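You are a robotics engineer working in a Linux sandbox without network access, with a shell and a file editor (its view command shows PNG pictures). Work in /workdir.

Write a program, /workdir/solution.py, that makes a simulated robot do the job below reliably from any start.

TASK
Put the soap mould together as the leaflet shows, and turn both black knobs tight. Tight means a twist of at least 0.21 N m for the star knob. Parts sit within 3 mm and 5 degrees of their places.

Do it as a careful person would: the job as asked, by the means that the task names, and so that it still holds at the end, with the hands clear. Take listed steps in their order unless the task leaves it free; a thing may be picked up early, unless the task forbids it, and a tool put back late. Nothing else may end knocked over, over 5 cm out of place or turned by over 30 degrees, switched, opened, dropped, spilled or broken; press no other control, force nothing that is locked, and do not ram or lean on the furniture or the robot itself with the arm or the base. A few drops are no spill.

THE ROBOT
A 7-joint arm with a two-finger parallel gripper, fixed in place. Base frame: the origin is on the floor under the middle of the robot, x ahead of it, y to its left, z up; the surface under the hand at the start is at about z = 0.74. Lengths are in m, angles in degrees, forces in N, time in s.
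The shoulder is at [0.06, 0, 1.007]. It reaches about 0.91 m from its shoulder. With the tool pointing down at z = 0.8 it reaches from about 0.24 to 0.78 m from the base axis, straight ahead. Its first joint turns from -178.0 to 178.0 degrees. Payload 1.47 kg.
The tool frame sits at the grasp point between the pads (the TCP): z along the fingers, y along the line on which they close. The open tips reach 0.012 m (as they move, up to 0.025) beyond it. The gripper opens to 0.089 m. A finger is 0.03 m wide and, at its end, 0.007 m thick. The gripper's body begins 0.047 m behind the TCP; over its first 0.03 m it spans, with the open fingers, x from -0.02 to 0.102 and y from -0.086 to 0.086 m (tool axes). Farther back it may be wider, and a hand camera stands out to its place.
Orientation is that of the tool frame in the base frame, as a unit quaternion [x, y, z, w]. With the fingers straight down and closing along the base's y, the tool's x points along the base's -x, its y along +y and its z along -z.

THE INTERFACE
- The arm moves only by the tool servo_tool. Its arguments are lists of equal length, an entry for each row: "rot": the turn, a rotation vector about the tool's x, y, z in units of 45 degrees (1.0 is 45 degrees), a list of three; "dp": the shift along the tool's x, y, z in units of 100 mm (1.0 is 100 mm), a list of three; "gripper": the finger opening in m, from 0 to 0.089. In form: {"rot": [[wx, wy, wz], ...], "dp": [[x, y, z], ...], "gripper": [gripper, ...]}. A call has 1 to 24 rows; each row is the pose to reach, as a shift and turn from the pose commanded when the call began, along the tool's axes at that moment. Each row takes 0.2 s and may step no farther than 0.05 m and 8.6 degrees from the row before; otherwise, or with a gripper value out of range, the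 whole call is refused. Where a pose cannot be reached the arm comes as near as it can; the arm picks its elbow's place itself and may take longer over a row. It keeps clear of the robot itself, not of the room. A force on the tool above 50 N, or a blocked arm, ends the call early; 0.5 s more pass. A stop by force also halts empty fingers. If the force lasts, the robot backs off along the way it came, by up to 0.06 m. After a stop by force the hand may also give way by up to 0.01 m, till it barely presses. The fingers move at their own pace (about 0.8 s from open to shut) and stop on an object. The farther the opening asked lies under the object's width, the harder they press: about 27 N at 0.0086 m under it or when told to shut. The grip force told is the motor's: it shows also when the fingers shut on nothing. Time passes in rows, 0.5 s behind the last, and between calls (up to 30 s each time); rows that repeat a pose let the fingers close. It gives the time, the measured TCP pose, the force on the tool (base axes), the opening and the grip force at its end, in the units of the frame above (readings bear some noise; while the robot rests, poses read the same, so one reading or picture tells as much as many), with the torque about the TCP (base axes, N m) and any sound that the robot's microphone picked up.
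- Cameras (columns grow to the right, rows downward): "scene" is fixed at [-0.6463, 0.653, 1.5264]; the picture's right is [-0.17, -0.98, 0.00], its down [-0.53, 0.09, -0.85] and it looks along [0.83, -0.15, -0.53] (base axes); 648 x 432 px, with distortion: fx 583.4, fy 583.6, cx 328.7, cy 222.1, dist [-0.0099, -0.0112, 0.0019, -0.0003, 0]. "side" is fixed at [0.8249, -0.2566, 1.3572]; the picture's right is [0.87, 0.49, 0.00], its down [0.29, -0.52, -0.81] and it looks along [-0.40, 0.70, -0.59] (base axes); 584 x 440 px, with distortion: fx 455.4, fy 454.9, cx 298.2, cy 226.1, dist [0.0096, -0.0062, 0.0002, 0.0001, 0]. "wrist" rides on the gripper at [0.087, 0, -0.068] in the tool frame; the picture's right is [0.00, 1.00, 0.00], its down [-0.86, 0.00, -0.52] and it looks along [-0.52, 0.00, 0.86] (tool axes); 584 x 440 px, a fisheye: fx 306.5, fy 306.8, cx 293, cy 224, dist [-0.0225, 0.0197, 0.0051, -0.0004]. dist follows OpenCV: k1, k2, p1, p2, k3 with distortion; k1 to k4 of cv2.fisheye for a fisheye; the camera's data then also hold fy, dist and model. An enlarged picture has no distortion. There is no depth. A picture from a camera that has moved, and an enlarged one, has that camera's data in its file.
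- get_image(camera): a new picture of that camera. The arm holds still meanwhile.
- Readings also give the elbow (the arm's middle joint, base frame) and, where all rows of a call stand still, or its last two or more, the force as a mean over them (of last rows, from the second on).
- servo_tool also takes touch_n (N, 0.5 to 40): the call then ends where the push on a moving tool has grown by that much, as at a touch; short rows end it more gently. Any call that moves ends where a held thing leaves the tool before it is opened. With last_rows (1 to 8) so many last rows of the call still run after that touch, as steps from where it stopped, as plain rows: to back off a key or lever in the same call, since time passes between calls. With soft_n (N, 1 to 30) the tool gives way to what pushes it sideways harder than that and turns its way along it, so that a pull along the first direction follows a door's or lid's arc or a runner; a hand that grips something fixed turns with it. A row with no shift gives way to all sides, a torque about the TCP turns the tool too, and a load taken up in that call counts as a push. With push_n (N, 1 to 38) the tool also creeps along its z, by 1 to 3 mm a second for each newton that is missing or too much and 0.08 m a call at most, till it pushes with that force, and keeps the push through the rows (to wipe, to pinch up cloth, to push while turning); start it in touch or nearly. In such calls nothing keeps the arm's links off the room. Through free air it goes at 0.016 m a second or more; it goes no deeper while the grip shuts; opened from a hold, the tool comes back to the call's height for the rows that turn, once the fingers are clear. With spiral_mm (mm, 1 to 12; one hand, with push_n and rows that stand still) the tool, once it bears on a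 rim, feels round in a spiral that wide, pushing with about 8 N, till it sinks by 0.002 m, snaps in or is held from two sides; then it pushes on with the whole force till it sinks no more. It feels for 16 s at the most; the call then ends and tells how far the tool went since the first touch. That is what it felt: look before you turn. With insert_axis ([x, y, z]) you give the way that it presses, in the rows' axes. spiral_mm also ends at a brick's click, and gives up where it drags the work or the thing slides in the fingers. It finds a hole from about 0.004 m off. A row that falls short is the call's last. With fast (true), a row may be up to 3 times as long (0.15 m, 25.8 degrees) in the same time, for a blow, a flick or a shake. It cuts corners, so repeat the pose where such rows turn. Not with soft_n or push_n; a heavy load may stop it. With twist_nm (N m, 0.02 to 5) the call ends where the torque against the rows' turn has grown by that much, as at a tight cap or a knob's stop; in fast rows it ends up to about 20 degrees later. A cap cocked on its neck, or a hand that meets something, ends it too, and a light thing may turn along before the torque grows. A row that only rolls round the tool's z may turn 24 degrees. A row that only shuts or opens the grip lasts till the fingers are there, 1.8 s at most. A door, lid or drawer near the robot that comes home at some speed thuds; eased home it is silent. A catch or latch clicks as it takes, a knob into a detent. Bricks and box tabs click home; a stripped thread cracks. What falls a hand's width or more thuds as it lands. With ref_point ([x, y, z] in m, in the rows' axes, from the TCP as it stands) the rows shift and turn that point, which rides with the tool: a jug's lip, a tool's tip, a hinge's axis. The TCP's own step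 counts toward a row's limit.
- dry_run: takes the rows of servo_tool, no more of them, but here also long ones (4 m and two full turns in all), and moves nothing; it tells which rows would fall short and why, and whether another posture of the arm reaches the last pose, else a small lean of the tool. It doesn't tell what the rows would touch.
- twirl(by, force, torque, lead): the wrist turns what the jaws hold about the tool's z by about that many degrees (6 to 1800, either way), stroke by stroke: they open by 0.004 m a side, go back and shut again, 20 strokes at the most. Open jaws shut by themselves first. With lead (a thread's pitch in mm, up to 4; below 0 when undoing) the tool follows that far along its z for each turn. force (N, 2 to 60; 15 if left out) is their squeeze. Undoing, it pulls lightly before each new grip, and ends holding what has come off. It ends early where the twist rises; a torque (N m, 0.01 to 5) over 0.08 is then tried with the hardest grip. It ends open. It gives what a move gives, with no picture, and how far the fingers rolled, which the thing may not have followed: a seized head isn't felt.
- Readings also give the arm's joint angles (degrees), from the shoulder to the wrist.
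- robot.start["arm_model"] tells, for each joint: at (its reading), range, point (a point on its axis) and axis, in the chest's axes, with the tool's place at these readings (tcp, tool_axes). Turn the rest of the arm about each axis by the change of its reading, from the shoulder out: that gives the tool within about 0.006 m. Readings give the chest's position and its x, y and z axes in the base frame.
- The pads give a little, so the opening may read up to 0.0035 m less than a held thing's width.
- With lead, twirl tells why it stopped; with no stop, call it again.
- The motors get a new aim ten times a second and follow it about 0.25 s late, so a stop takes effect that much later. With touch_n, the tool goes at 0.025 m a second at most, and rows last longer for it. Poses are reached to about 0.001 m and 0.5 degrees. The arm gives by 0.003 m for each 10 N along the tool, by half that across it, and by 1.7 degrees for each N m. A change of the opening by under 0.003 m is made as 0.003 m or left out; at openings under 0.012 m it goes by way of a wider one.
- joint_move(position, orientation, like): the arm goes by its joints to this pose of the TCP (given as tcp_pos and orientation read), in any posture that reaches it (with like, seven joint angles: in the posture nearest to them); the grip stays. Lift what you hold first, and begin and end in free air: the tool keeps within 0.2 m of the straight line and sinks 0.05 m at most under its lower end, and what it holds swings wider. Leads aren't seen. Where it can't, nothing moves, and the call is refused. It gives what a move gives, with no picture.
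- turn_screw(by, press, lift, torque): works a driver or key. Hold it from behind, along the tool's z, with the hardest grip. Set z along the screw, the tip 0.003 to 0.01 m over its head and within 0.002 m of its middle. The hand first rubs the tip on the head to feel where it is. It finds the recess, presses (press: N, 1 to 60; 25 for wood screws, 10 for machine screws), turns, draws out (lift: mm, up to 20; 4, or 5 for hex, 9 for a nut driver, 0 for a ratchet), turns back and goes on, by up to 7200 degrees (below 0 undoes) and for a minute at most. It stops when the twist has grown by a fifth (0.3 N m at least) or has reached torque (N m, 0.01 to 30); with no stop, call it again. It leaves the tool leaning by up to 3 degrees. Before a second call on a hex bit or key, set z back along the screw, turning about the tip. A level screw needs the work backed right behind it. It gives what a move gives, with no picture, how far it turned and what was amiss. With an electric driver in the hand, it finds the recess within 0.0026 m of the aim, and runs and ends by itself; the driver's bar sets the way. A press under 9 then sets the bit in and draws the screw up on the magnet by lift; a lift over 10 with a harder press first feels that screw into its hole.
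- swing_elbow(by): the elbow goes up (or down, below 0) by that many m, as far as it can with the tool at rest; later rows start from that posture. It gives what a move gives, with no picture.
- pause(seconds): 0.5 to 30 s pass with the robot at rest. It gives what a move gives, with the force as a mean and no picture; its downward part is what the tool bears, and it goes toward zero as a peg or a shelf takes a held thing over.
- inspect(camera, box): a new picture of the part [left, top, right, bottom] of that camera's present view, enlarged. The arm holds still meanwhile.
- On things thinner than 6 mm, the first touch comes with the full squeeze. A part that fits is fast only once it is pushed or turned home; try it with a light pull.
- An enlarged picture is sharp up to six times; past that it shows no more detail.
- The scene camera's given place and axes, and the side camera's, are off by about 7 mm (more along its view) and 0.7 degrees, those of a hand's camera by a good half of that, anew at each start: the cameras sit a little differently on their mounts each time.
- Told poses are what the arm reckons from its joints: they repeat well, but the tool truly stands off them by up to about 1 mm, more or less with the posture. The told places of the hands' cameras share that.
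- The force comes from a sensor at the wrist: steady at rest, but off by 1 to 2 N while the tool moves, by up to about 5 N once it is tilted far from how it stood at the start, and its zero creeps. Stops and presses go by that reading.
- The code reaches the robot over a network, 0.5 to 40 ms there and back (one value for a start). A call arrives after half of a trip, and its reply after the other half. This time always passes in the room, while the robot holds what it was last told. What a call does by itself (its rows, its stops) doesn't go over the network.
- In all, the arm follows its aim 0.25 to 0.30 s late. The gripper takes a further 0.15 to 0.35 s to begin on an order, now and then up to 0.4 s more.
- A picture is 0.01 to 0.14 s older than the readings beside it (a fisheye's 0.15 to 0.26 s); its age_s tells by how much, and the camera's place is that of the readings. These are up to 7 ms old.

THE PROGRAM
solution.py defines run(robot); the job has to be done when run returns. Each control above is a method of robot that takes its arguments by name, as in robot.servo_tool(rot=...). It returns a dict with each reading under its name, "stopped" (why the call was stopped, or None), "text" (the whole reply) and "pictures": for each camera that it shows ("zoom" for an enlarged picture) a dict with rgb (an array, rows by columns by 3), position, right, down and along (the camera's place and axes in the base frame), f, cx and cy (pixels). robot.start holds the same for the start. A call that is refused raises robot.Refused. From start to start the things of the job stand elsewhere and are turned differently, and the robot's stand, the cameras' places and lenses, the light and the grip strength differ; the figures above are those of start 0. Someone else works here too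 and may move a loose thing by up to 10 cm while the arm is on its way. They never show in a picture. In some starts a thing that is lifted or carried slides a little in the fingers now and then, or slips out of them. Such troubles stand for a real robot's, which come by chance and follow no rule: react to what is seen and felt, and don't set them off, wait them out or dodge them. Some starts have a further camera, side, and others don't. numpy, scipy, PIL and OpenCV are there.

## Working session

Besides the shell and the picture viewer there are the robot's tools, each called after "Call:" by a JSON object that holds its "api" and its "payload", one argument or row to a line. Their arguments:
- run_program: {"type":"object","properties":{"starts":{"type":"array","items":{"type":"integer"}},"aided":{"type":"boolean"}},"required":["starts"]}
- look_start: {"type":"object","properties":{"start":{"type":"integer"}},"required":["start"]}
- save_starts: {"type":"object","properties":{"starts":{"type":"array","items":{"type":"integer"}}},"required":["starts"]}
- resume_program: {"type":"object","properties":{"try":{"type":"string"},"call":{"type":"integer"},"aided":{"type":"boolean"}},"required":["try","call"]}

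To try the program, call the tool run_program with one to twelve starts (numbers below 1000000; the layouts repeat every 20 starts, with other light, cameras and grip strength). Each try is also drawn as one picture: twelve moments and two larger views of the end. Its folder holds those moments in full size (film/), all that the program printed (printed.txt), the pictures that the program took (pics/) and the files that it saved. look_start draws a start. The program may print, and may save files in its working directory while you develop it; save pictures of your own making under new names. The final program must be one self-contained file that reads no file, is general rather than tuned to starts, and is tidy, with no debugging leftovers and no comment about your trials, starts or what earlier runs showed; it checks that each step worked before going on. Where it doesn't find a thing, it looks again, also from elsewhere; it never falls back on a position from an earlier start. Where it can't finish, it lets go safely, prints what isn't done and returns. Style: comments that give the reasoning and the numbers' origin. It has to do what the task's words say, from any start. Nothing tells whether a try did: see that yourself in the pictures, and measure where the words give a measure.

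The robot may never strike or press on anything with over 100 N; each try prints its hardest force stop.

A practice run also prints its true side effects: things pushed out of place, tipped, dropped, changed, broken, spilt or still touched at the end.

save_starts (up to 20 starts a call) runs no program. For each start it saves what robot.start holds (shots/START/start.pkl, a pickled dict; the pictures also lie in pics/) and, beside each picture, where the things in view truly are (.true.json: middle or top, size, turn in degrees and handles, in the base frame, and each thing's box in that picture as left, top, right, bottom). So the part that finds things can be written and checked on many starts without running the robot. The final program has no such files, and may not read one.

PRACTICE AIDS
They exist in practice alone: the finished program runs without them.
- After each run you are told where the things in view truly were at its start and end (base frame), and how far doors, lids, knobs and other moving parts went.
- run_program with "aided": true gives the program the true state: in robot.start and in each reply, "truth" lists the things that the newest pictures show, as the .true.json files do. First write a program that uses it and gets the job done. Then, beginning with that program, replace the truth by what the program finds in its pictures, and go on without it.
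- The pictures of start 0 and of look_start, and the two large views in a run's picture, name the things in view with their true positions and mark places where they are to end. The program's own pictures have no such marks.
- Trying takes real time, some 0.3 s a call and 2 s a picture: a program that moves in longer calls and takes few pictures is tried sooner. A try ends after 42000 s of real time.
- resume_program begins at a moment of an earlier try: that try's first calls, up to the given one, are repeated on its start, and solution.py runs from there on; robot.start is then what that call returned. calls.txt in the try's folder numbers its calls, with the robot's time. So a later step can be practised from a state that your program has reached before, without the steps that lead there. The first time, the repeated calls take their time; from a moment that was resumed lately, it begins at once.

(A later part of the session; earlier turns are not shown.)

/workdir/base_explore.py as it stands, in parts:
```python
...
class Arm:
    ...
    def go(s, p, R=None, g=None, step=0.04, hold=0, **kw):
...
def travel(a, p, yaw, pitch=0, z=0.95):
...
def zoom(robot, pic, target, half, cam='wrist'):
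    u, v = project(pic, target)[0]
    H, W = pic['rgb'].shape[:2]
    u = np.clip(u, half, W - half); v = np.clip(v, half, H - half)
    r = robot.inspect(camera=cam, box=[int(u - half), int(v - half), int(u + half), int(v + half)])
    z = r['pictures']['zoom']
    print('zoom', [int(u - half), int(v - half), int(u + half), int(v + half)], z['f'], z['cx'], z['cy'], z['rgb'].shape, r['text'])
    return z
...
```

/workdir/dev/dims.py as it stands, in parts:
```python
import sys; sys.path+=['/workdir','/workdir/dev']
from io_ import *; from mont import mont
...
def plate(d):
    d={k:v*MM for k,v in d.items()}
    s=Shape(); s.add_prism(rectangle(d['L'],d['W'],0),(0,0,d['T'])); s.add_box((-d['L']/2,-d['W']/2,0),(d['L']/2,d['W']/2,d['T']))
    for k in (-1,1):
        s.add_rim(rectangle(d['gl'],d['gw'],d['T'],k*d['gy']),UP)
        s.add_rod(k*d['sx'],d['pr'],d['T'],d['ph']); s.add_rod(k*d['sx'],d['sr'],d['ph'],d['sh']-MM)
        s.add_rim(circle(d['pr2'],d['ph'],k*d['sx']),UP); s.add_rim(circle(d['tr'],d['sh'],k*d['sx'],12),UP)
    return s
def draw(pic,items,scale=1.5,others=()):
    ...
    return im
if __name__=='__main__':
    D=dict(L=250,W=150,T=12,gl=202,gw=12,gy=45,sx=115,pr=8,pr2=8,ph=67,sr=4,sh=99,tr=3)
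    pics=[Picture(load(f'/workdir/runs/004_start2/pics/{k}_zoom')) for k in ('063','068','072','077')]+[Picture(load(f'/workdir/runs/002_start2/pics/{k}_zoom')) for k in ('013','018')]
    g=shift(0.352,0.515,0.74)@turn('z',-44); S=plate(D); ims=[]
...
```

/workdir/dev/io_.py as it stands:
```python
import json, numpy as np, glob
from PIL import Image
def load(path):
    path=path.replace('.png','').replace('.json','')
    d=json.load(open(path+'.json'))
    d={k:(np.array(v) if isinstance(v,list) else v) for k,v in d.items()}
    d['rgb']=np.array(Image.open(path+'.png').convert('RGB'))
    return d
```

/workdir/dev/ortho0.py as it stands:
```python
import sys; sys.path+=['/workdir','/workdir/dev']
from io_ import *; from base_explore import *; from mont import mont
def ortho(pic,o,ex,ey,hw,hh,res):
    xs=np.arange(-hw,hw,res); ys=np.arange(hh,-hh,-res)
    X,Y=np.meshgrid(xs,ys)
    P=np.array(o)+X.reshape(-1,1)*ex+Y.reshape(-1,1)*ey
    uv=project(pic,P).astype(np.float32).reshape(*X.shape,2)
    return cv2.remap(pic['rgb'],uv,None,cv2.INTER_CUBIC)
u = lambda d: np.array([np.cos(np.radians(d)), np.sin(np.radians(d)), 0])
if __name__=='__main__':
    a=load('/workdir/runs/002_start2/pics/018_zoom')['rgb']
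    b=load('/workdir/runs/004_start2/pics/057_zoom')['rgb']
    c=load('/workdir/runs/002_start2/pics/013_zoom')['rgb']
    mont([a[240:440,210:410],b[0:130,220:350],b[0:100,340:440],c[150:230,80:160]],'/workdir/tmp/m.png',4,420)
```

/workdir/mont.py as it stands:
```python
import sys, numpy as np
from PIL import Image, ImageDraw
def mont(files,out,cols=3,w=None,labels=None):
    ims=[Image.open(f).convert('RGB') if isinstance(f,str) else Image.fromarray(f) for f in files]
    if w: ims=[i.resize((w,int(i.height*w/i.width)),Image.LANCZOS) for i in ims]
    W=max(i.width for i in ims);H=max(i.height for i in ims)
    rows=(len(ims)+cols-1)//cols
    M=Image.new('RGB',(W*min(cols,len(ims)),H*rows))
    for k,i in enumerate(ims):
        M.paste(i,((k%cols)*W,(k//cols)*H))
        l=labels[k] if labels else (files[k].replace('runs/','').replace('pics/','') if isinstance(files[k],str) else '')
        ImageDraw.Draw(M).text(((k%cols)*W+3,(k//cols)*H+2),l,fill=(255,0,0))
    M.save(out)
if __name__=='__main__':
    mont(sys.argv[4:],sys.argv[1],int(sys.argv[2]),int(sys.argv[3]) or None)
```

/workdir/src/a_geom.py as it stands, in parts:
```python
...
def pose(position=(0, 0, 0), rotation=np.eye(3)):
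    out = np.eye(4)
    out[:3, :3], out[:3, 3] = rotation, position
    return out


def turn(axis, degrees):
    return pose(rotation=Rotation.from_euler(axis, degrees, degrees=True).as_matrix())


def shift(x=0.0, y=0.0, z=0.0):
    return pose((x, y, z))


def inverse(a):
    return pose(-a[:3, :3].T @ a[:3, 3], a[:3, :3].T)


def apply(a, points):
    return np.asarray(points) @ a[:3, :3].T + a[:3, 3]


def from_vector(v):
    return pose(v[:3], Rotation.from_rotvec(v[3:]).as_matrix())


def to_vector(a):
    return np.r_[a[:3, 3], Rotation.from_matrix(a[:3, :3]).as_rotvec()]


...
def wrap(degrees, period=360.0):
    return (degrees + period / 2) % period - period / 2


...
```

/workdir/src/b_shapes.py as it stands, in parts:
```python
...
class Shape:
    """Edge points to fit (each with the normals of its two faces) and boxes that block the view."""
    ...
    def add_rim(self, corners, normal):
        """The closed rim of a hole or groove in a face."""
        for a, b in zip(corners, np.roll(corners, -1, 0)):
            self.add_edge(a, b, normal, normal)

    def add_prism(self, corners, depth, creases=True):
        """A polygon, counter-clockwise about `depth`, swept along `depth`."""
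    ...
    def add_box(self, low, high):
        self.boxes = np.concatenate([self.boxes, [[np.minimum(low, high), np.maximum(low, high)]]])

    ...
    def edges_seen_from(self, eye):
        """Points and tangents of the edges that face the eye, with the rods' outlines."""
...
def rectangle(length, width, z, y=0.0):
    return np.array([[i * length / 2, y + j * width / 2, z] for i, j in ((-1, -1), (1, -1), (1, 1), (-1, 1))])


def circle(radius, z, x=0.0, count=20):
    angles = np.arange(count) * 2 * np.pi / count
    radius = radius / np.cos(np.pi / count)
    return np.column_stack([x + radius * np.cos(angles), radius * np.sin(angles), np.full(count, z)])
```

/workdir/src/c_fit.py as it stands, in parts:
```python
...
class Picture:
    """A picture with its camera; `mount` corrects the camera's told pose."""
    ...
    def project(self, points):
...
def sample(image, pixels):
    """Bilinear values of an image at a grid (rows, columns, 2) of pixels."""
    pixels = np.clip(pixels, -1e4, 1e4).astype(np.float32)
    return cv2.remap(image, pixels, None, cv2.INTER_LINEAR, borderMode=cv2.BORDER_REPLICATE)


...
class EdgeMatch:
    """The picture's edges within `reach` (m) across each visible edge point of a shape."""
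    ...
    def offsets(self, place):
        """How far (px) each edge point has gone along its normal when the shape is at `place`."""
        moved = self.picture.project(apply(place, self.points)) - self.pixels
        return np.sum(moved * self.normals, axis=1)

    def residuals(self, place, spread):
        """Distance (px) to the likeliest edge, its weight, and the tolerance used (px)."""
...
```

View /workdir/tmp/m.png

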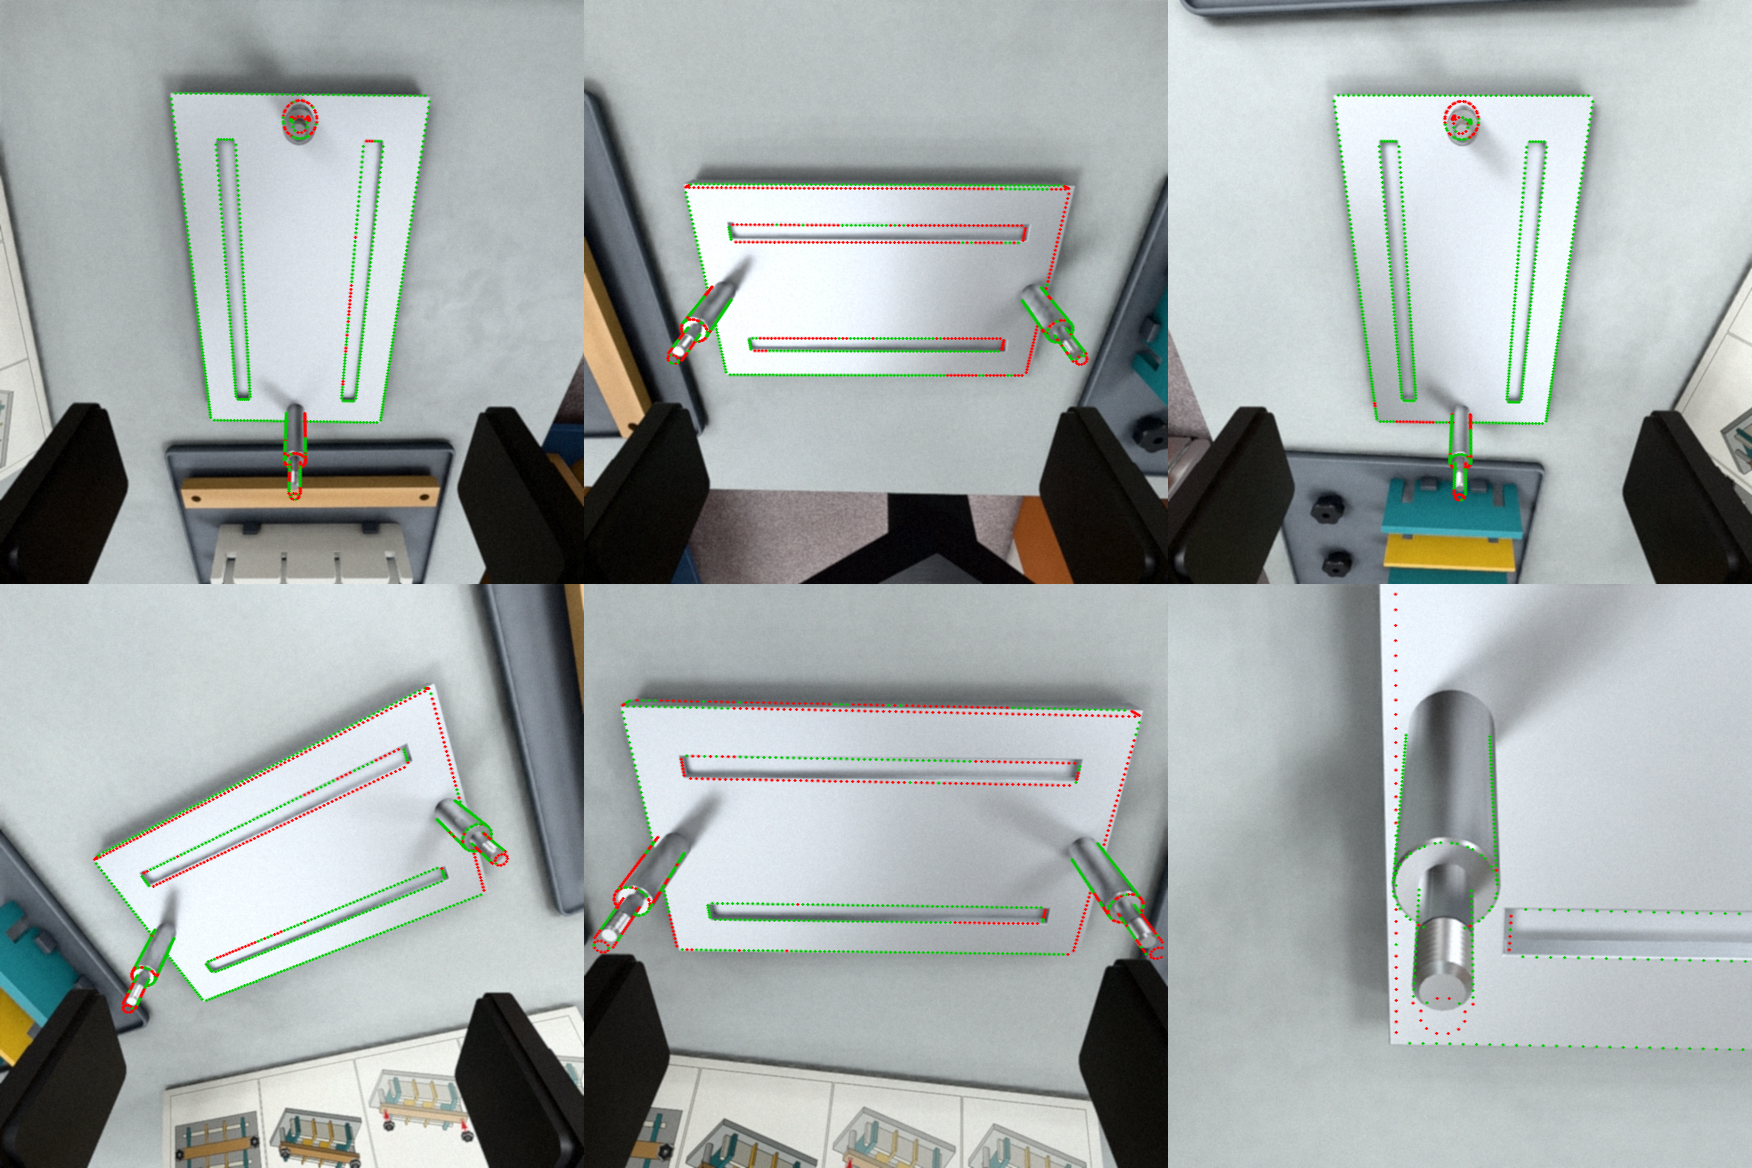

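```bash
cd /workdir && cat > dev/dims2.py <<'E'
import sys; sys.path+=['/workdir','/workdir/dev']
from dims import *
def score(pics,S,places,sp=0.25*MM,others=None):
    t=0;n=0
    for i,(p,pl) in enumerate(zip(pics,places)):
        m=EdgeMatch(p,S,pl,others[i] if others else (),1.5*MM); t+=m.residuals(pl,sp)[1].sum(); n+=m.count
    return t/n
def joint(make,D,free,pics,places,slack,rounds,others=None):
    """Gauss-Newton on dims + poses"""
    g0=list(places)
    for reach in rounds:
        S=make(D); rows=[];rhs=[];W=[]
        nf=len(free); N=nf+6*len(pics)
        for i,(p,pl) in enumerate(zip(pics,places)):
            m=EdgeMatch(p,S,pl,others[i] if others else (),reach*MM*2)
            miss,w,wd=m.residuals(pl,reach*MM/2)
            eye=apply(inverse(pl),p.camera[:3,3]); P0=S.edges_seen_from(eye)[0]
            from scipy.spatial import cKDTree
            J=np.zeros((m.count,N))
            for j,k in enumerate(free):
                P1=make({**D,k:D[k]+1e-3}).edges_seen_from(eye)[0]
                dd,idx=cKDTree(P1).query(m.points)
                J[:,j]=np.where(dd<1e-5,np.sum((p.project(apply(pl,P1[idx]))-m.pixels)*m.normals,1)/1e-3,0)
            for j in range(6): J[:,nf+6*i+j]=m.offsets(pl@from_vector(np.eye(6)[j]*1e-5))/1e-5
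            rows.append(J);rhs.append(miss);W.append(w/wd**2)
        J=np.vstack(rows);r=np.hstack(rhs);W=np.hstack(W)
        st=np.r_[np.ones(nf)*0.1,np.tile(1/np.r_[np.array(slack[:3])*MM,np.radians(slack[3:])]**2,len(pics))]
        off=np.r_[np.zeros(nf),np.hstack([to_vector(inverse(a)@b) for a,b in zip(g0,places)])]
        x=np.linalg.solve((J*W[:,None]).T@J+np.diag(st),(J*W[:,None]).T@r-st*off)
        D={**D,**{k:D[k]+x[j] for j,k in enumerate(free)}}
        places=[pl@from_vector(x[nf+6*i:nf+6*i+6]) for i,pl in enumerate(places)]
    print({k:round(float(v),2) for k,v in D.items()},'rms',np.sqrt((W*r*r).sum()/W.sum()))
    return D,places
def handeye(pics,places,g):
    seen=[inverse(p.camera)@pl for p,pl in zip(pics,places)]
    def res(x):
        P=g@from_vector([x[6],x[7],x[8],0,0,x[9]])
        out=[to_vector(inverse(P)@p.told@from_vector(x[:6])@s)/np.r_[[.5*MM]*3,np.radians([.1]*3)] for p,s in zip(pics,seen)]
        return np.r_[np.hstack(out),x[:3]/(5*MM),x[3:6]/0.01,x[8]/(0.5*MM)]
    r=least_squares(res,np.zeros(10),x_scale=1e-3)
    print('mount',(r.x[:3]*1000).round(2),np.degrees(r.x[3:6]).round(3),'plate',(r.x[6:9]*1000).round(2),np.degrees(r.x[9]).round(2))
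    print((r.fun[:-7].reshape(-1,6)*[.5,.5,.5,.1,.1,.1]).round(2))
    return from_vector(r.x[:6])
if __name__=='__main__':
    np.set_printoptions(suppress=True,linewidth=150)
    D=dict(L=250,W=150,T=16,gl=202,gw=12,gy=45,sx=113.5,pr=8,pr2=8,ph=71,sr=4,sh=99,tr=3)
    pics=[Picture(load(f'/workdir/runs/004_start2/pics/{k}_zoom')) for k in ('063','068','072','077')]+[Picture(load(f'/workdir/runs/002_start2/pics/{k}_zoom')) for k in ('013','018')]
    g=shift(0.352,0.515,0.74)@turn('z',-44); S=plate(D)
    places=[fit([p],S,g,(10,10,5,1,1,3),12*MM).place for p in pics]
    D,places=joint(plate,D,'T gl gw gy sx pr pr2 ph sr sh tr W'.split(),pics,places,(10,10,10,2,2,2),[2,2,1.5,1,1,.7,.5,.5,.5,.5])
    X=handeye(pics,places,g); np.save('/workdir/tmp/X2.npy',X)
    S=plate(D)
    print([round(fit([p],S,pl,(10,10,5,1,1,3),1*MM).share,2) for p,pl in zip(pics,places)])
    pics=[Picture(load(f'/workdir/runs/004_start2/pics/{k}_wrist'),X) for k in ('062','067','071','076')]+[Picture(load(f'/workdir/runs/002_start2/pics/{k}_wrist'),X) for k in ('012','017')]
    places=[fit([p],S,g,(10,10,5,1,1,3),3*MM).place for p in pics]
    handeye(pics,places,g)
E
time python3 dev/dims2.py
```

```text
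{'L': 250.0, 'W': 149.91, 'T': 22.4, 'gl': 202.24, 'gw': 11.86, 'gy': 45.02, 'sx': 112.02, 'pr': 7.9, 'pr2': 7.94, 'ph': 77.72, 'sr': 3.98, 'sh': 104.3, 'tr': 2.93} rms 0.3336370004864033
mount [1.78 9.77 1.58] [ 0.287 -0.562 -0.527] plate [-0.37 -0.26 -0.04] -0.07
[[ 0.35 -0.67 -0.63  0.09 -0.01 -0.05]
 [ 0.05  0.26 -0.74  0.12  0.13 -0.02]
 [-0.3  -0.42 -0.78 -0.01  0.22 -0.05]
 [-0.26 -0.9  -0.32 -0.08 -0.03 -0.02]
 [-0.2   1.59  0.63  0.33  0.12  0.16]
 [ 0.35  0.14  1.79  0.18  0.04 -0.01]]
[0.89, 0.79, 0.9, 0.84, 0.89, 1.0]
mount [1.7  9.93 1.65] [ 0.273 -0.476 -0.668] plate [-0.34 -0.36 -0.04] 0.09
[[ 0.37 -0.74 -0.1   0.09  0.01 -0.11]
 [-0.01  0.2  -0.56  0.04  0.22 -0.02]
 [-0.37 -0.38 -0.28  0.06  0.21 -0.12]
 [-0.31 -0.74 -0.2  -0.06 -0.08 -0.  ]
 [ 0.06  1.49 -0.56  0.35  0.2   0.38]
 [ 0.26  0.16  1.65  0.01  0.03 -0.13]]
real	0m11.553s
user	0m11.676s
sys	0m0.316s
```

```bash
cd /workdir && sed -i "s/s.add_prism(rectangle(d\['L'\],d\['W'\],0),(0,0,d\['T'\]))/s.add_rim(rectangle(d['L'],d['W'],d['T']),UP)/" dev/dims.py && sed -i "s/'T gl gw gy/'gl gw gy/; s/X=handeye(pics,places,g)/X=handeye(pics[:4],places[:4],g)/; s/    handeye(pics,places,g)/    handeye(pics[:4],places[:4],g)/" dev/dims2.py && python3 dev/dims2.py && cat > dev/dims3.py <<'E'
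import sys; sys.path+=['/workdir','/workdir/dev']
from dims2 import *
np.set_printoptions(suppress=True,linewidth=150)
X=np.load('/workdir/tmp/X2.npy')
def board(L,T,H,slots,depth,cx,cz,up):
    o=[(-L/2,-H/2),(L/2,-H/2),(L/2,H/2)]
    for x,w in sorted(slots,reverse=True):
        o+=[(x+w/2+cx,H/2),(x+w/2,H/2-cz),(x+w/2,H/2-depth),(x-w/2,H/2-depth),(x-w/2,H/2-cz),(x-w/2-cx,H/2)]
    o+=[(-L/2,H/2)]
    s=Shape(); s.add_prism([(up*x*MM,T/2*MM,up*z*MM) for x,z in o],(0,-T*MM,0))
    s.add_box(np.array((-L/2,-T/2,-up*H/2))*MM,np.array((L/2,T/2,up*(H/2-depth)))*MM)
    e=[-L/2]+[x+k*w/2 for x,w in sorted(slots) for k in(-1,1)]+[L/2]
    for a,b in zip(e[::2],e[1::2]): s.add_box(np.array((a,-T/2,-up*H/2))*MM,np.array((b,T/2,up*(H/2-cz/2)))*MM)
    return s
side=lambda d:board(d['L'],d['T'],d['H'],[(k*d['x1'],d['w1']) for k in(-1,1)]+[(k*d['x2'],d['w2']) for k in(-1,1)],d['d'],d['cx'],d['cz'],1)
cross=lambda d:board(d['L'],d['T'],d['H'],[(k*d['x1'],d['w1']) for k in(-1,1)],d['d'],d['cx'],d['cz'],-1)
def bar(d):
    d={k:v*MM for k,v in d.items()}
    s=Shape(); s.add_prism(rectangle(d['L'],d['W'],-d['T']/2),(0,0,d['T'])); s.add_box((-d['L']/2,-d['W']/2,-d['T']/2),(d['L']/2,d['W']/2,d['T']/2))
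    for k in(-1,1): s.add_rim(circle(d['r'],d['T']/2,k*d['x']),UP)
    return s
P=lambda *ks:[Picture(load(f'/workdir/runs/004_start2/pics/{k}_zoom'),X) for k in ks]
ims=[]
for mk,D,free,pics,g in [
 (side,dict(L=200.01,T=10.01,H=61,x1=82,w1=11.5,x2=27,w2=6.5,d=28,cx=2.5,cz=3.2),'T H x1 w1 x2 w2 d cx cz',P('044','045','051','057'),shift(.13,.705,.7752)@turn('z',48)),
 (cross,dict(L=130.01,T=10.01,H=55,x1=45,w1=11.5,d=28,cx=2.5,cz=3.2),'T H x1 w1 d cx cz',P('007','038'),shift(.505,.356,.7722)@turn('z',43)),
 (cross,dict(L=130.01,T=5.01,H=55,x1=45,w1=11.5,d=28,cx=2.5,cz=3.2),'T H x1 w1 d cx cz',P('016','038'),shift(.619,.233,.7722)@turn('z',43)),
 (bar,dict(L=250.01,W=28.01,T=14.01,x=112,r=5),'W T x r',P('051','057','058'),shift(.186,.655,.759)@turn('z',48))]:
    S=mk(D)
    places=[fit([p],S,g,(2,2,1,.3,.3,1),3*MM).place for p in pics]
    D,places=joint(mk,D,free.split(),pics,places,(3,3,3,1,1,1),[2,1.5,1,1,.7,.5,.5,.4,.4])
    S=mk(D)
    for p,pl in zip(pics,places):
        v=to_vector(inverse(g)@pl); print('  ',(v[:3]*1000).round(1),np.degrees(v[3:]).round(2))
    k=1 if mk is side else 0
    ims.append(draw(pics[k],[(S,places[k])],1))
mont(ims[:2],'/workdir/tmp/m.png',2)
# knob outline
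p=P('032')[0]
from ortho0 import ortho
g=np.mgrid[-25:25:.1,-25:25:.1]
W=np.stack([.434+g[1]*MM,.241+g[0]*MM,0*g[0]+.7625],-1)
o=sample(p.smooth,p.project(W)).mean(2)
n,l,st,c=cv2.connectedComponentsWithStats((o<35).astype(np.uint8)); k=1+np.argmax(st[1:,4]); print('hole',c[k]/10-25,np.sqrt(st[k,4]/np.pi)/10)
pol=cv2.warpPolar(o,(200,360),tuple(c[k]),200,cv2.INTER_LINEAR)
r=100+np.argmax(np.diff(pol,axis=1)[:,100:],1); ri=100+np.argmin(np.diff(pol,axis=1)[:,100:],1)
for q in(r,ri):
    F=np.fft.rfft(q/10+.05)/180; print(abs(F[0])/2,[(k,round(abs(F[k]),2),round(np.degrees(-np.angle(F[k]))/k,1)) for k in(1,2,6,12,18)])
E
python3 dev/dims3.py
```

```text
{'L': 250.0, 'W': 149.89, 'T': 16.0, 'gl': 202.24, 'gw': 11.85, 'gy': 45.02, 'sx': 112.02, 'pr': 7.9, 'pr2': 7.94, 'ph': 71.33, 'sr': 3.98, 'sh': 97.9, 'tr': 2.93} rms 0.3279306168940105
mount [1.5  6.63 6.61] [ 0.187 -0.546 -0.413] plate [-0.35 -0.69  0.02] -0.19
[[-0.08 -0.13  0.01  0.02  0.09 -0.02]
 [-0.05  0.26 -0.13  0.    0.05  0.02]
 [ 0.14 -0.07 -0.15  0.07  0.12 -0.02]
 [-0.01 -0.06  0.29  0.06 -0.    0.02]]
[0.89, 0.87, 0.9, 0.92, 0.91, 1.0]
mount [1.55 6.86 6.95] [ 0.219 -0.512 -0.4  ] plate [-0.37 -0.78  0.02] -0.23
[[ 0.03 -0.16  0.24 -0.02  0.06 -0.03]
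 [-0.1   0.2  -0.31 -0.04  0.14  0.02]
 [ 0.07 -0.1   0.05  0.16  0.16 -0.04]
 [ 0.    0.06  0.04  0.06 -0.05  0.05]]
{'L': 200.01, 'T': 10.36, 'H': 60.45, 'x1': 83.31, 'w1': 11.39, 'x2': 27.64, 'w2': 5.94, 'd': 28.37, 'cx': 1.91, 'cz': 2.25} rms 0.3145341608547507
   [-0.2  1.1 -1.1] [ 0.55 -0.04 -0.07]
   [ 0.1  1.7 -1.7] [ 0.46 -0.24 -0.26]
   [ 0.2  0.1 -1.3] [ 0.06 -0.16 -0.  ]
   [-0.2  0.9 -1.5] [ 0.5  -0.05 -0.01]
{'L': 130.01, 'T': 9.94, 'H': 54.96, 'x1': 45.27, 'w1': 11.63, 'd': 28.38, 'cx': 2.99, 'cz': 1.08} rms 0.23178604626916663
   [-0.3 -1.1 -1.2] [-0.48 -0.1  -0.15]
   [-0.2  0.1 -2.3] [-0.13 -0.19 -0.12]
{'L': 130.01, 'T': 4.99, 'H': 54.75, 'x1': 45.09, 'w1': 11.38, 'd': 28.24, 'cx': 2.08, 'cz': 2.0} rms 0.2578029754806517
   [-0.   0.4 -0.9] [ 0.09 -0.04 -0.19]
   [-0.2 -1.1 -1.7] [-0.35  0.12 -0.21]
{'L': 250.01, 'W': 27.83, 'T': 13.92, 'x': 111.96, 'r': 4.73} rms 0.17852032955955882
   [-0.4  0.3 -1. ] [-1.36 -0.45  0.08]
   [-0.6  0.3 -1.1] [ 0.25 -0.16 -0.06]
   [-0.3  0.8 -2.3] [ 0.32 -0.4  -0.14]
hole [-0.28786822  0.52482134] 4.273340399542736
15.445555555555558 [(1, np.float64(0.14), np.float64(-77.7)), (2, np.float64(0.13), np.float64(11.0)), (6, np.float64(1.17), np.float64(-16.9)), (12, np.float64(0.11), np.float64(-4.2)), (18, np.float64(0.11), np.float64(-9.0))]
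14.27416666666667 [(1, np.float64(0.0), np.float64(99.9)), (2, np.float64(0.0), np.float64(64.6)), (6, np.float64(1.2), np.float64(-17.1)), (12, np.float64(0.01), np.float64(-11.2)), (18, np.float64(0.01), np.float64(0.8))]
```

View /workdir/tmp/m.png

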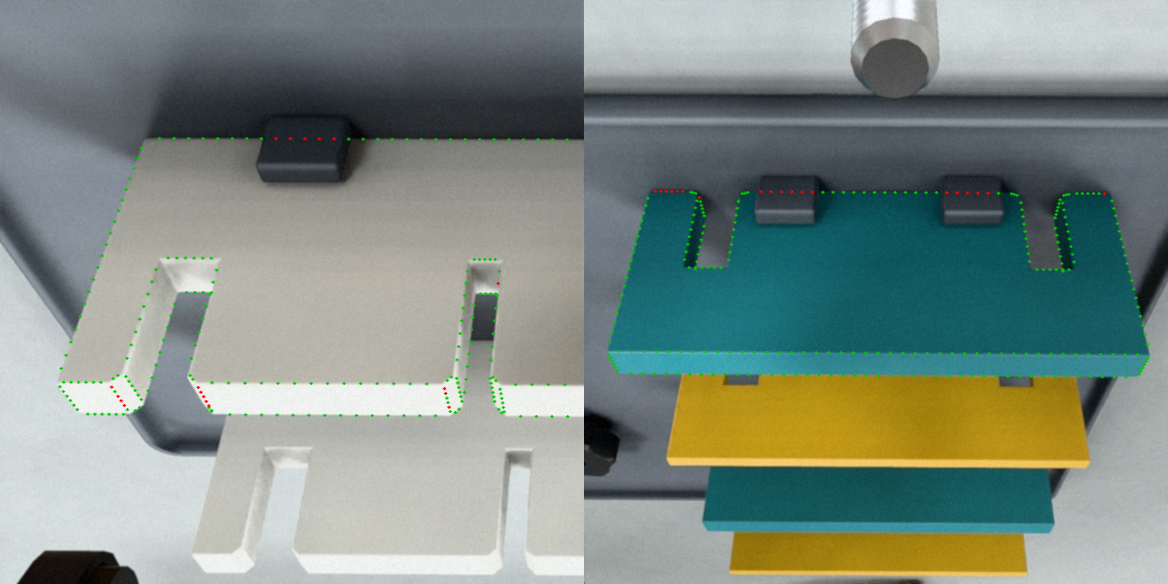

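```bash
cd /workdir
python3 - <<'E'
import pickle,numpy as np
exec(open('/workdir/src/a_geom.py').read())
for s in range(0,20,3):
    d=pickle.load(open(f'/workdir/shots/{s}/start.pkl','rb')); w=d['pictures']['wrist']
    T=pose(d['tcp_pos'],Rotation.from_quat(d['orientation']).as_matrix()); C=pose(w['position'],np.c_[w['right'],w['down'],w['along']])
    M=inverse(T)@C; print(M[:3,3].round(4),M[:3,2].round(4),M[:3,0].round(4),w['cx'],w['cy'],w['dist'])
E
cat base_explore.py > solution.py; cat >> solution.py <<'E'

def run(robot):
    a = Arm(robot)
    side = robot.start['pictures']['side']; print(side['position'])
    d = side['position'] - [0.4, 0.4, 1.05]; y = np.degrees(np.arctan2(d[1], d[0])); el = np.degrees(np.arctan2(d[2], np.hypot(d[0], d[1])))
    print(y, el)
    travel(a, [0.4, 0.4, 1.0], y, 30)
    for g in (0.089, 0.045, 0.02, 0.005):
        a.go(a.p, g=g); zoom(robot, side, a.p - 0.04 * a.R[:, 2], 75, 'side'); robot.get_image(camera='wrist')
    travel(a, [0.4, 0.4, 1.0], y + 90 * np.sign(wrap(45 - y)))
    zoom(robot, side, a.p - 0.05 * a.R[:, 2]+0.03*a.R[:,0], 85, 'side')
    rng = np.random.default_rng(0)
    for yaw in (136, -44, 46):
        travel(a, [0.352, 0.515, 0.86], yaw)
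        goal = a.p.copy(); R = a.R.copy()
        for i in range(7):
            pic = robot.get_image(camera='wrist')['pictures']['wrist']
            e = np.array(a.last['tcp_pos']) - goal
            Rm = Rot.from_quat(a.last['orientation']).as_matrix()
            ye = wrap(np.degrees(np.arctan2(pic['right'][0], -pic['right'][1])) - yaw)
            print('E', (e * 1000).round(1), np.degrees(Rot.from_matrix(R.T @ Rm).as_rotvec()).round(2), round(ye, 3), (Rm.T @ (pic['position'] - a.last['tcp_pos']) * 1000).round(1), (Rm.T @ pic['along']).round(4))
            goal[2] -= 0.003
            a.go(a.p - e * [1, 1, 0] - [0, 0, 0.003], Rot.from_euler('z', -ye, degrees=True).as_matrix() @ a.R, hold=1)
    a.go(a.p, g=0.01)
    r = a.go([0.352, 0.515, 0.77], step=0.002, touch_n=3); print(r['text'])
    print(robot.pause(seconds=0.5)['text'])
    r = robot.servo_tool(rot=[[0,0,0]]*10, dp=[[0,0,0]]*10, gripper=[0.01]*10, push_n=15); print(r['text'])
    r = robot.servo_tool(rot=[[0,0,0]]*3, dp=[[0,0,0]]*3, gripper=[0.01]*3); print(r['text'])
    r = robot.servo_tool(rot=[[0,0,0]]*3, dp=[[0,0,-0.2]]*3, gripper=[0.01]*3); print(r['text'])
E
```

```text
[ 0.0869  0.0003 -0.067 ] [-5.176e-01 -1.000e-04  8.556e-01] [0.e+00 1.e+00 2.e-04] 293.0 224.0 [-0.0225  0.0197  0.0051 -0.0004]
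[ 0.0867 -0.0003 -0.0673] [-0.517  -0.002   0.8559] [-6.e-04  1.e+00  2.e-03] 293.0 224.0 [-0.0225  0.0197  0.0051 -0.0004]
[ 0.0864  0.0003 -0.0673] [-0.5177 -0.0009  0.8556] [-1.0e-04  1.0e+00  1.1e-03] 293.0 224.0 [-0.0225  0.0197  0.0051 -0.0004]
[ 0.0861  0.     -0.0674] [-0.5173 -0.001   0.8557] [-1.2e-03  1.0e+00  5.0e-04] 293.0 224.0 [-0.0225  0.0197  0.0051 -0.0004]
[ 0.0868  0.0001 -0.0675] [-0.5165  0.      0.8564] [1.4e-03 1.0e+00 9.0e-04] 293.0 224.0 [-0.0225  0.0197  0.0051 -0.0004]
[ 0.0862 -0.0002 -0.0674] [-0.5161  0.0011  0.8566] [ 9.e-04  1.e+00 -7.e-04] 293.0 224.0 [-0.0225  0.0197  0.0051 -0.0004]
[ 0.0868 -0.0005 -0.0673] [-5.173e-01  4.000e-04  8.558e-01] [8.e-04 1.e+00 0.e+00] 293.0 224.0 [-0.0225  0.0197  0.0051 -0.0004]
```

Call:
{"api": "run_program", "payload": {
  "starts": [2],
  "aided": true
}}

```text
start 2: the program ran to its end; ended at 71 s after 76 calls; force stops 0; side effects: none; picture: runs/005_start2/film.png
truly, at the start (base frame, m): soap mould plate middle [0.352, 0.515, 0.789], turned -44.0 degrees; mould side board middle [0.078, 0.752, 0.775], turned 48.0 degrees; mould end board middle [0.505, 0.356, 0.772], turned 43.0 degrees; mould divider middle [0.543, 0.315, 0.772], turned 43.0 degrees; mould side board middle [0.13, 0.705, 0.775], turned 48.0 degrees; mould end board middle [0.581, 0.274, 0.772], turned 43.0 degrees; mould divider middle [0.619, 0.233, 0.772], turned 43.0 degrees; wooden clamp bar middle [0.186, 0.655, 0.759], turned 48.0 degrees; star knob middle [0.434, 0.241, 0.754], turned -47.0 degrees; star knob middle [0.502, 0.168, 0.754], turned -47.0 degrees; second soap mould tray middle [0.526, 0.259, 0.749], turned -47.0 degrees; soap mould leaflet middle [0.594, 0.697, 0.873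], turned -52.0 degrees
truly, at the end (base frame, m): soap mould plate middle [0.352, 0.515, 0.789], turned -44.0 degrees; mould side board middle [0.078, 0.752, 0.775], turned 48.0 degrees; mould end board middle [0.505, 0.356, 0.772], turned 43.0 degrees; mould divider middle [0.543, 0.315, 0.772], turned 43.0 degrees; mould side board middle [0.13, 0.705, 0.775], turned 48.0 degrees; mould end board middle [0.581, 0.274, 0.772], turned 43.0 degrees; mould divider middle [0.619, 0.233, 0.772], turned 43.0 degrees; wooden clamp bar middle [0.186, 0.655, 0.759], turned 48.0 degrees; star knob middle [0.434, 0.241, 0.754], turned -47.0 degrees; star knob middle [0.502, 0.168, 0.754], turned -47.0 degrees; first soap mould tray middle [0.134, 0.702, 0.749], turned -42.0 degrees; soap mould leaflet middle [0.594, 0.697, 0.873], turned -52.0 degrees; second soap mould tray middle [0.526, 0.259, 0.749], turned -47.0 degrees
he commanded pose now lies on the row's line, as far along as the tool got
clock: 65.2
tcp_pos: [0.3522, 0.5147, 0.7833]
orientation: [0.92, 0.391, 0.001, 0.0]
wrist_force: [-0.1, -0.8, 0.2]
ft_torque: [0.08, 0.02, -0.01]
gripper_width: 0.0091
grasp_force: 0.1
joint angles: [19.4, 51.2, 52.4, 95.0, -46.7, 58.0, 41.8]
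elbow: [0.2801, 0.1221, 1.1663]
joints allow a turn about the tool's z of: [190.0, -220.0]
chest position: [0.0, 0.0, 1.0071]
chest axes: [[1.0, 0.0, 0.0], [0.0, 1.0, 0.0], [0.0, 0.0, 1.0]]
stopped in row 7: the force on the tool changed by as much as was asked; the commanded pose now lies on the row's line, as far along as the tool got
clock: 66.2
tcp_pos: [0.3523, 0.5147, 0.7833]
orientation: [0.92, 0.391, 0.001, 0.0]
wrist_force: [0.0, -0.5, -0.5]
mean force: [0.01, -0.63, -0.25]
ft_torque: [0.09, 0.01, -0.01]
gripper_width: 0.0091
grasp_force: 0.0
joint angles: [19.4, 51.2, 52.4, 95.0, -46.7, 58.0, 41.8]
elbow: [0.2801, 0.1221, 1.1663]
chest position: [0.0, 0.0, 1.0071]
chest axes: [[1.0, 0.0, 0.0], [0.0, 1.0, 0.0], [0.0, 0.0, 1.0]]
clock: 68.7
tcp_pos: [0.352, 0.5153, 0.7833]
orientation: [0.92, 0.392, 0.0, 0.001]
wrist_force: [-1.6, -6.6, 16.2]
mean force: [-1.66, -6.52, 14.15]
ft_torque: [-0.24, 0.2, 0.0]
gripper_width: 0.0096
grasp_force: 0.8
joint angles: [19.8, 51.3, 52.2, 94.6, -46.6, 58.3, 41.7]
elbow: [0.28, 0.123, 1.165]
joints allow a turn about the tool's z of: [190.0, -220.0]
chest position: [-0.0002, -0.0004, 1.0071]
chest axes: [[1.0, 0.0, 0.0002], [0.0, 1.0, 0.0004], [-0.0002, -0.0004, 1.0]]
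clock: 69.9
tcp_pos: [0.352, 0.5153, 0.7833]
orientation: [0.92, 0.392, 0.0, 0.001]
wrist_force: [-1.8, -7.1, 16.6]
mean force: [-1.78, -7.15, 16.46]
ft_torque: [-0.27, 0.2, -0.02]
gripper_width: 0.0096
grasp_force: 0.2
joint angles: [19.8, 51.3, 52.2, 94.6, -46.6, 58.2, 41.7]
elbow: [0.28, 0.123, 1.165]
joints allow a turn about the tool's z of: [190.0, -220.0]
chest position: [-0.0002, -0.0004, 1.0071]
chest axes: [[1.0, 0.0, 0.0002], [0.0, 1.0, 0.0004], [-0.0002, -0.0004, 1.0]]
clock: 71.0
tcp_pos: [0.3518, 0.514, 0.7931]
orientation: [0.92, 0.391, 0.001, 0.0]
wrist_force: [0.0, 0.0, -0.4]
mean force: [-0.11, -0.28, -0.45]
ft_torque: [0.01, -0.01, 0.0]
gripper_width: 0.0091
grasp_force: 0.0
joint angles: [19.2, 50.0, 52.8, 95.2, -45.6, 58.6, 41.3]
elbow: [0.2782, 0.1199, 1.171]
joints allow a turn about the tool's z of: [190.0, -220.0]
chest position: [0.0, 0.0, 1.0071]
chest axes: [[1.0, 0.0, 0.0], [0.0, 1.0, 0.0], [0.0, 0.0, 1.0]]
```

```bash
cd /workdir && d=$(ls -d runs/* | tail -1); grep -vE "^go err|chest|elbow|joint|^zoom|orient|ft_t|grasp_f|clock" $d/printed.txt | cut -c1-200; python3 mont.py tmp/m.png 3 0 $d/pics/*zoom.png
```

```text
[ 0.4965 -0.574   1.5011]
-84.34183017076266 24.744275371653845
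E [-0.6 -0.8 -0.1] [ 0.26  0.02 -0.06] 0.009 [ 87.6  -0.2 -66.4] [-5.176e-01  7.000e-04  8.556e-01]
E [-0.1  0.2  0.1] [ 0.26  0.02 -0.06] 0.029 [ 87.9  -0.7 -66.1] [-0.5167  0.0012  0.8561]
E [ 0.6  0.1 -0.3] [ 0.26  0.02 -0.06] 0.021 [ 88.   -0.4 -66.5] [-0.5168  0.0014  0.8561]
E [-0.2  0.3 -0.3] [ 0.26  0.02 -0.06] 0.009 [ 88.   -0.5 -66.4] [-0.5171  0.0014  0.8559]
E [ 0.6  0.  -0.1] [ 0.26  0.02 -0.06] 0.029 [ 88.   -0.4 -66.3] [-0.5169  0.0014  0.8561]
E [-0.7 -0.5  0. ] [ 0.26  0.02 -0.06] 0.005 [ 87.6  -0.3 -66.3] [-0.517   0.0014  0.8559]
E [ 0.7  0.6 -0.2] [ 0.26  0.02 -0.06] 0.005 [ 87.7  -0.5 -66.3] [-0.517   0.0012  0.8561]
E [-0.1 -1.  -0.7] [-0.26 -0.02 -0.1 ] 0.086 [ 88.    0.2 -66.5] [-0.5168 -0.0016  0.8561]
E [ 0.2  0.3 -0.5] [-0.26 -0.02 -0.1 ] 0.098 [ 88.    0.2 -66.3] [-0.5168 -0.0021  0.8561]
E [0.2 0.5 0.6] [-0.26 -0.02 -0.1 ] 0.102 [ 88.2   0.4 -66.1] [-0.517  -0.0021  0.856 ]
E [ 0.1 -0.7  0.2] [-0.26 -0.02  0.41] -0.413 [ 88.3   0.6 -66.3] [-0.517  -0.0021  0.856 ]
E [-0.3  0.7  0.4] [-0.26 -0.02 -0.06] 0.114 [ 87.9   0.8 -66.2] [-0.517 -0.002  0.856]
E [-0.1 -0.7  0.5] [-0.26 -0.02 -0.06] 0.078 [ 88.1   0.2 -66.1] [-0.517  -0.0023  0.856 ]
E [0.2 0.4 0.2] [-0.26 -0.02 -0.06] 0.086 [ 88.2   0.4 -66.4] [-0.5171 -0.002   0.856 ]
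E [-0.6 -0.4  0.8] [-0.04  0.11 -0.16] 0.078 [ 87.4   0.3 -66.1] [-0.5159 -0.0018  0.8567]
E [ 1.2 -0.5 -0.5] [-0.04  0.11 -0.16] 0.013 [ 87.4  -0.  -66.5] [-0.5158 -0.0028  0.8567]
E [-1.1  0.7  0.3] [-0.04  0.11 -0.16] 0.021 [ 87.5   0.7 -66.5] [-0.5159 -0.0025  0.8568]
E [ 0.6 -0.1  0. ] [-0.04  0.11 -0.16] 0.029 [ 87.6   0.3 -66.3] [-0.5154 -0.0028  0.857 ]
E [-0.2  0.  -0.2] [-0.04  0.11 -0.16] 0.005 [ 87.6   0.3 -66.6] [-0.5158 -0.0029  0.8568]
E [-0.3  0.2 -0.4] [-0.04  0.11 -0.16] 0.021 [ 87.5   0.5 -66.3] [-0.5159 -0.0025  0.8566]
E [ 0.9 -0.1 -0.4] [-0.04  0.11 -0.16] 0.029 [ 87.3   0.6 -66.4] [-0.5159 -0.0026  0.8568]
STOP stopped in row 7: the force on the tool changed by as much as was asked; the commanded pose now lies on the row's line, as far along as the tool got
tcp_pos: [0.3522, 0.5147, 0.7833]
wrist_force: [-0.1, -0.8, 0.2]
gripper_width: 0.0091
stopped in row 7: the force on the tool changed by as much as was asked; the commanded pose now lies on the row's line, as far along as the tool got
tcp_pos: [0.3523, 0.5147, 0.7833]
wrist_force: [0.0, -0.5, -0.5]
mean force: [0.01, -0.63, -0.25]
gripper_width: 0.0091
tcp_pos: [0.352, 0.5153, 0.7833]
wrist_force: [-1.6, -6.6, 16.2]
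mean force: [-1.66, -6.52, 14.15]
gripper_width: 0.0096
tcp_pos: [0.352, 0.5153, 0.7833]
wrist_force: [-1.8, -7.1, 16.6]
mean force: [-1.78, -7.15, 16.46]
gripper_width: 0.0096
tcp_pos: [0.3518, 0.514, 0.7931]
wrist_force: [0.0, 0.0, -0.4]
mean force: [-0.11, -0.28, -0.45]
gripper_width: 0.0091
```

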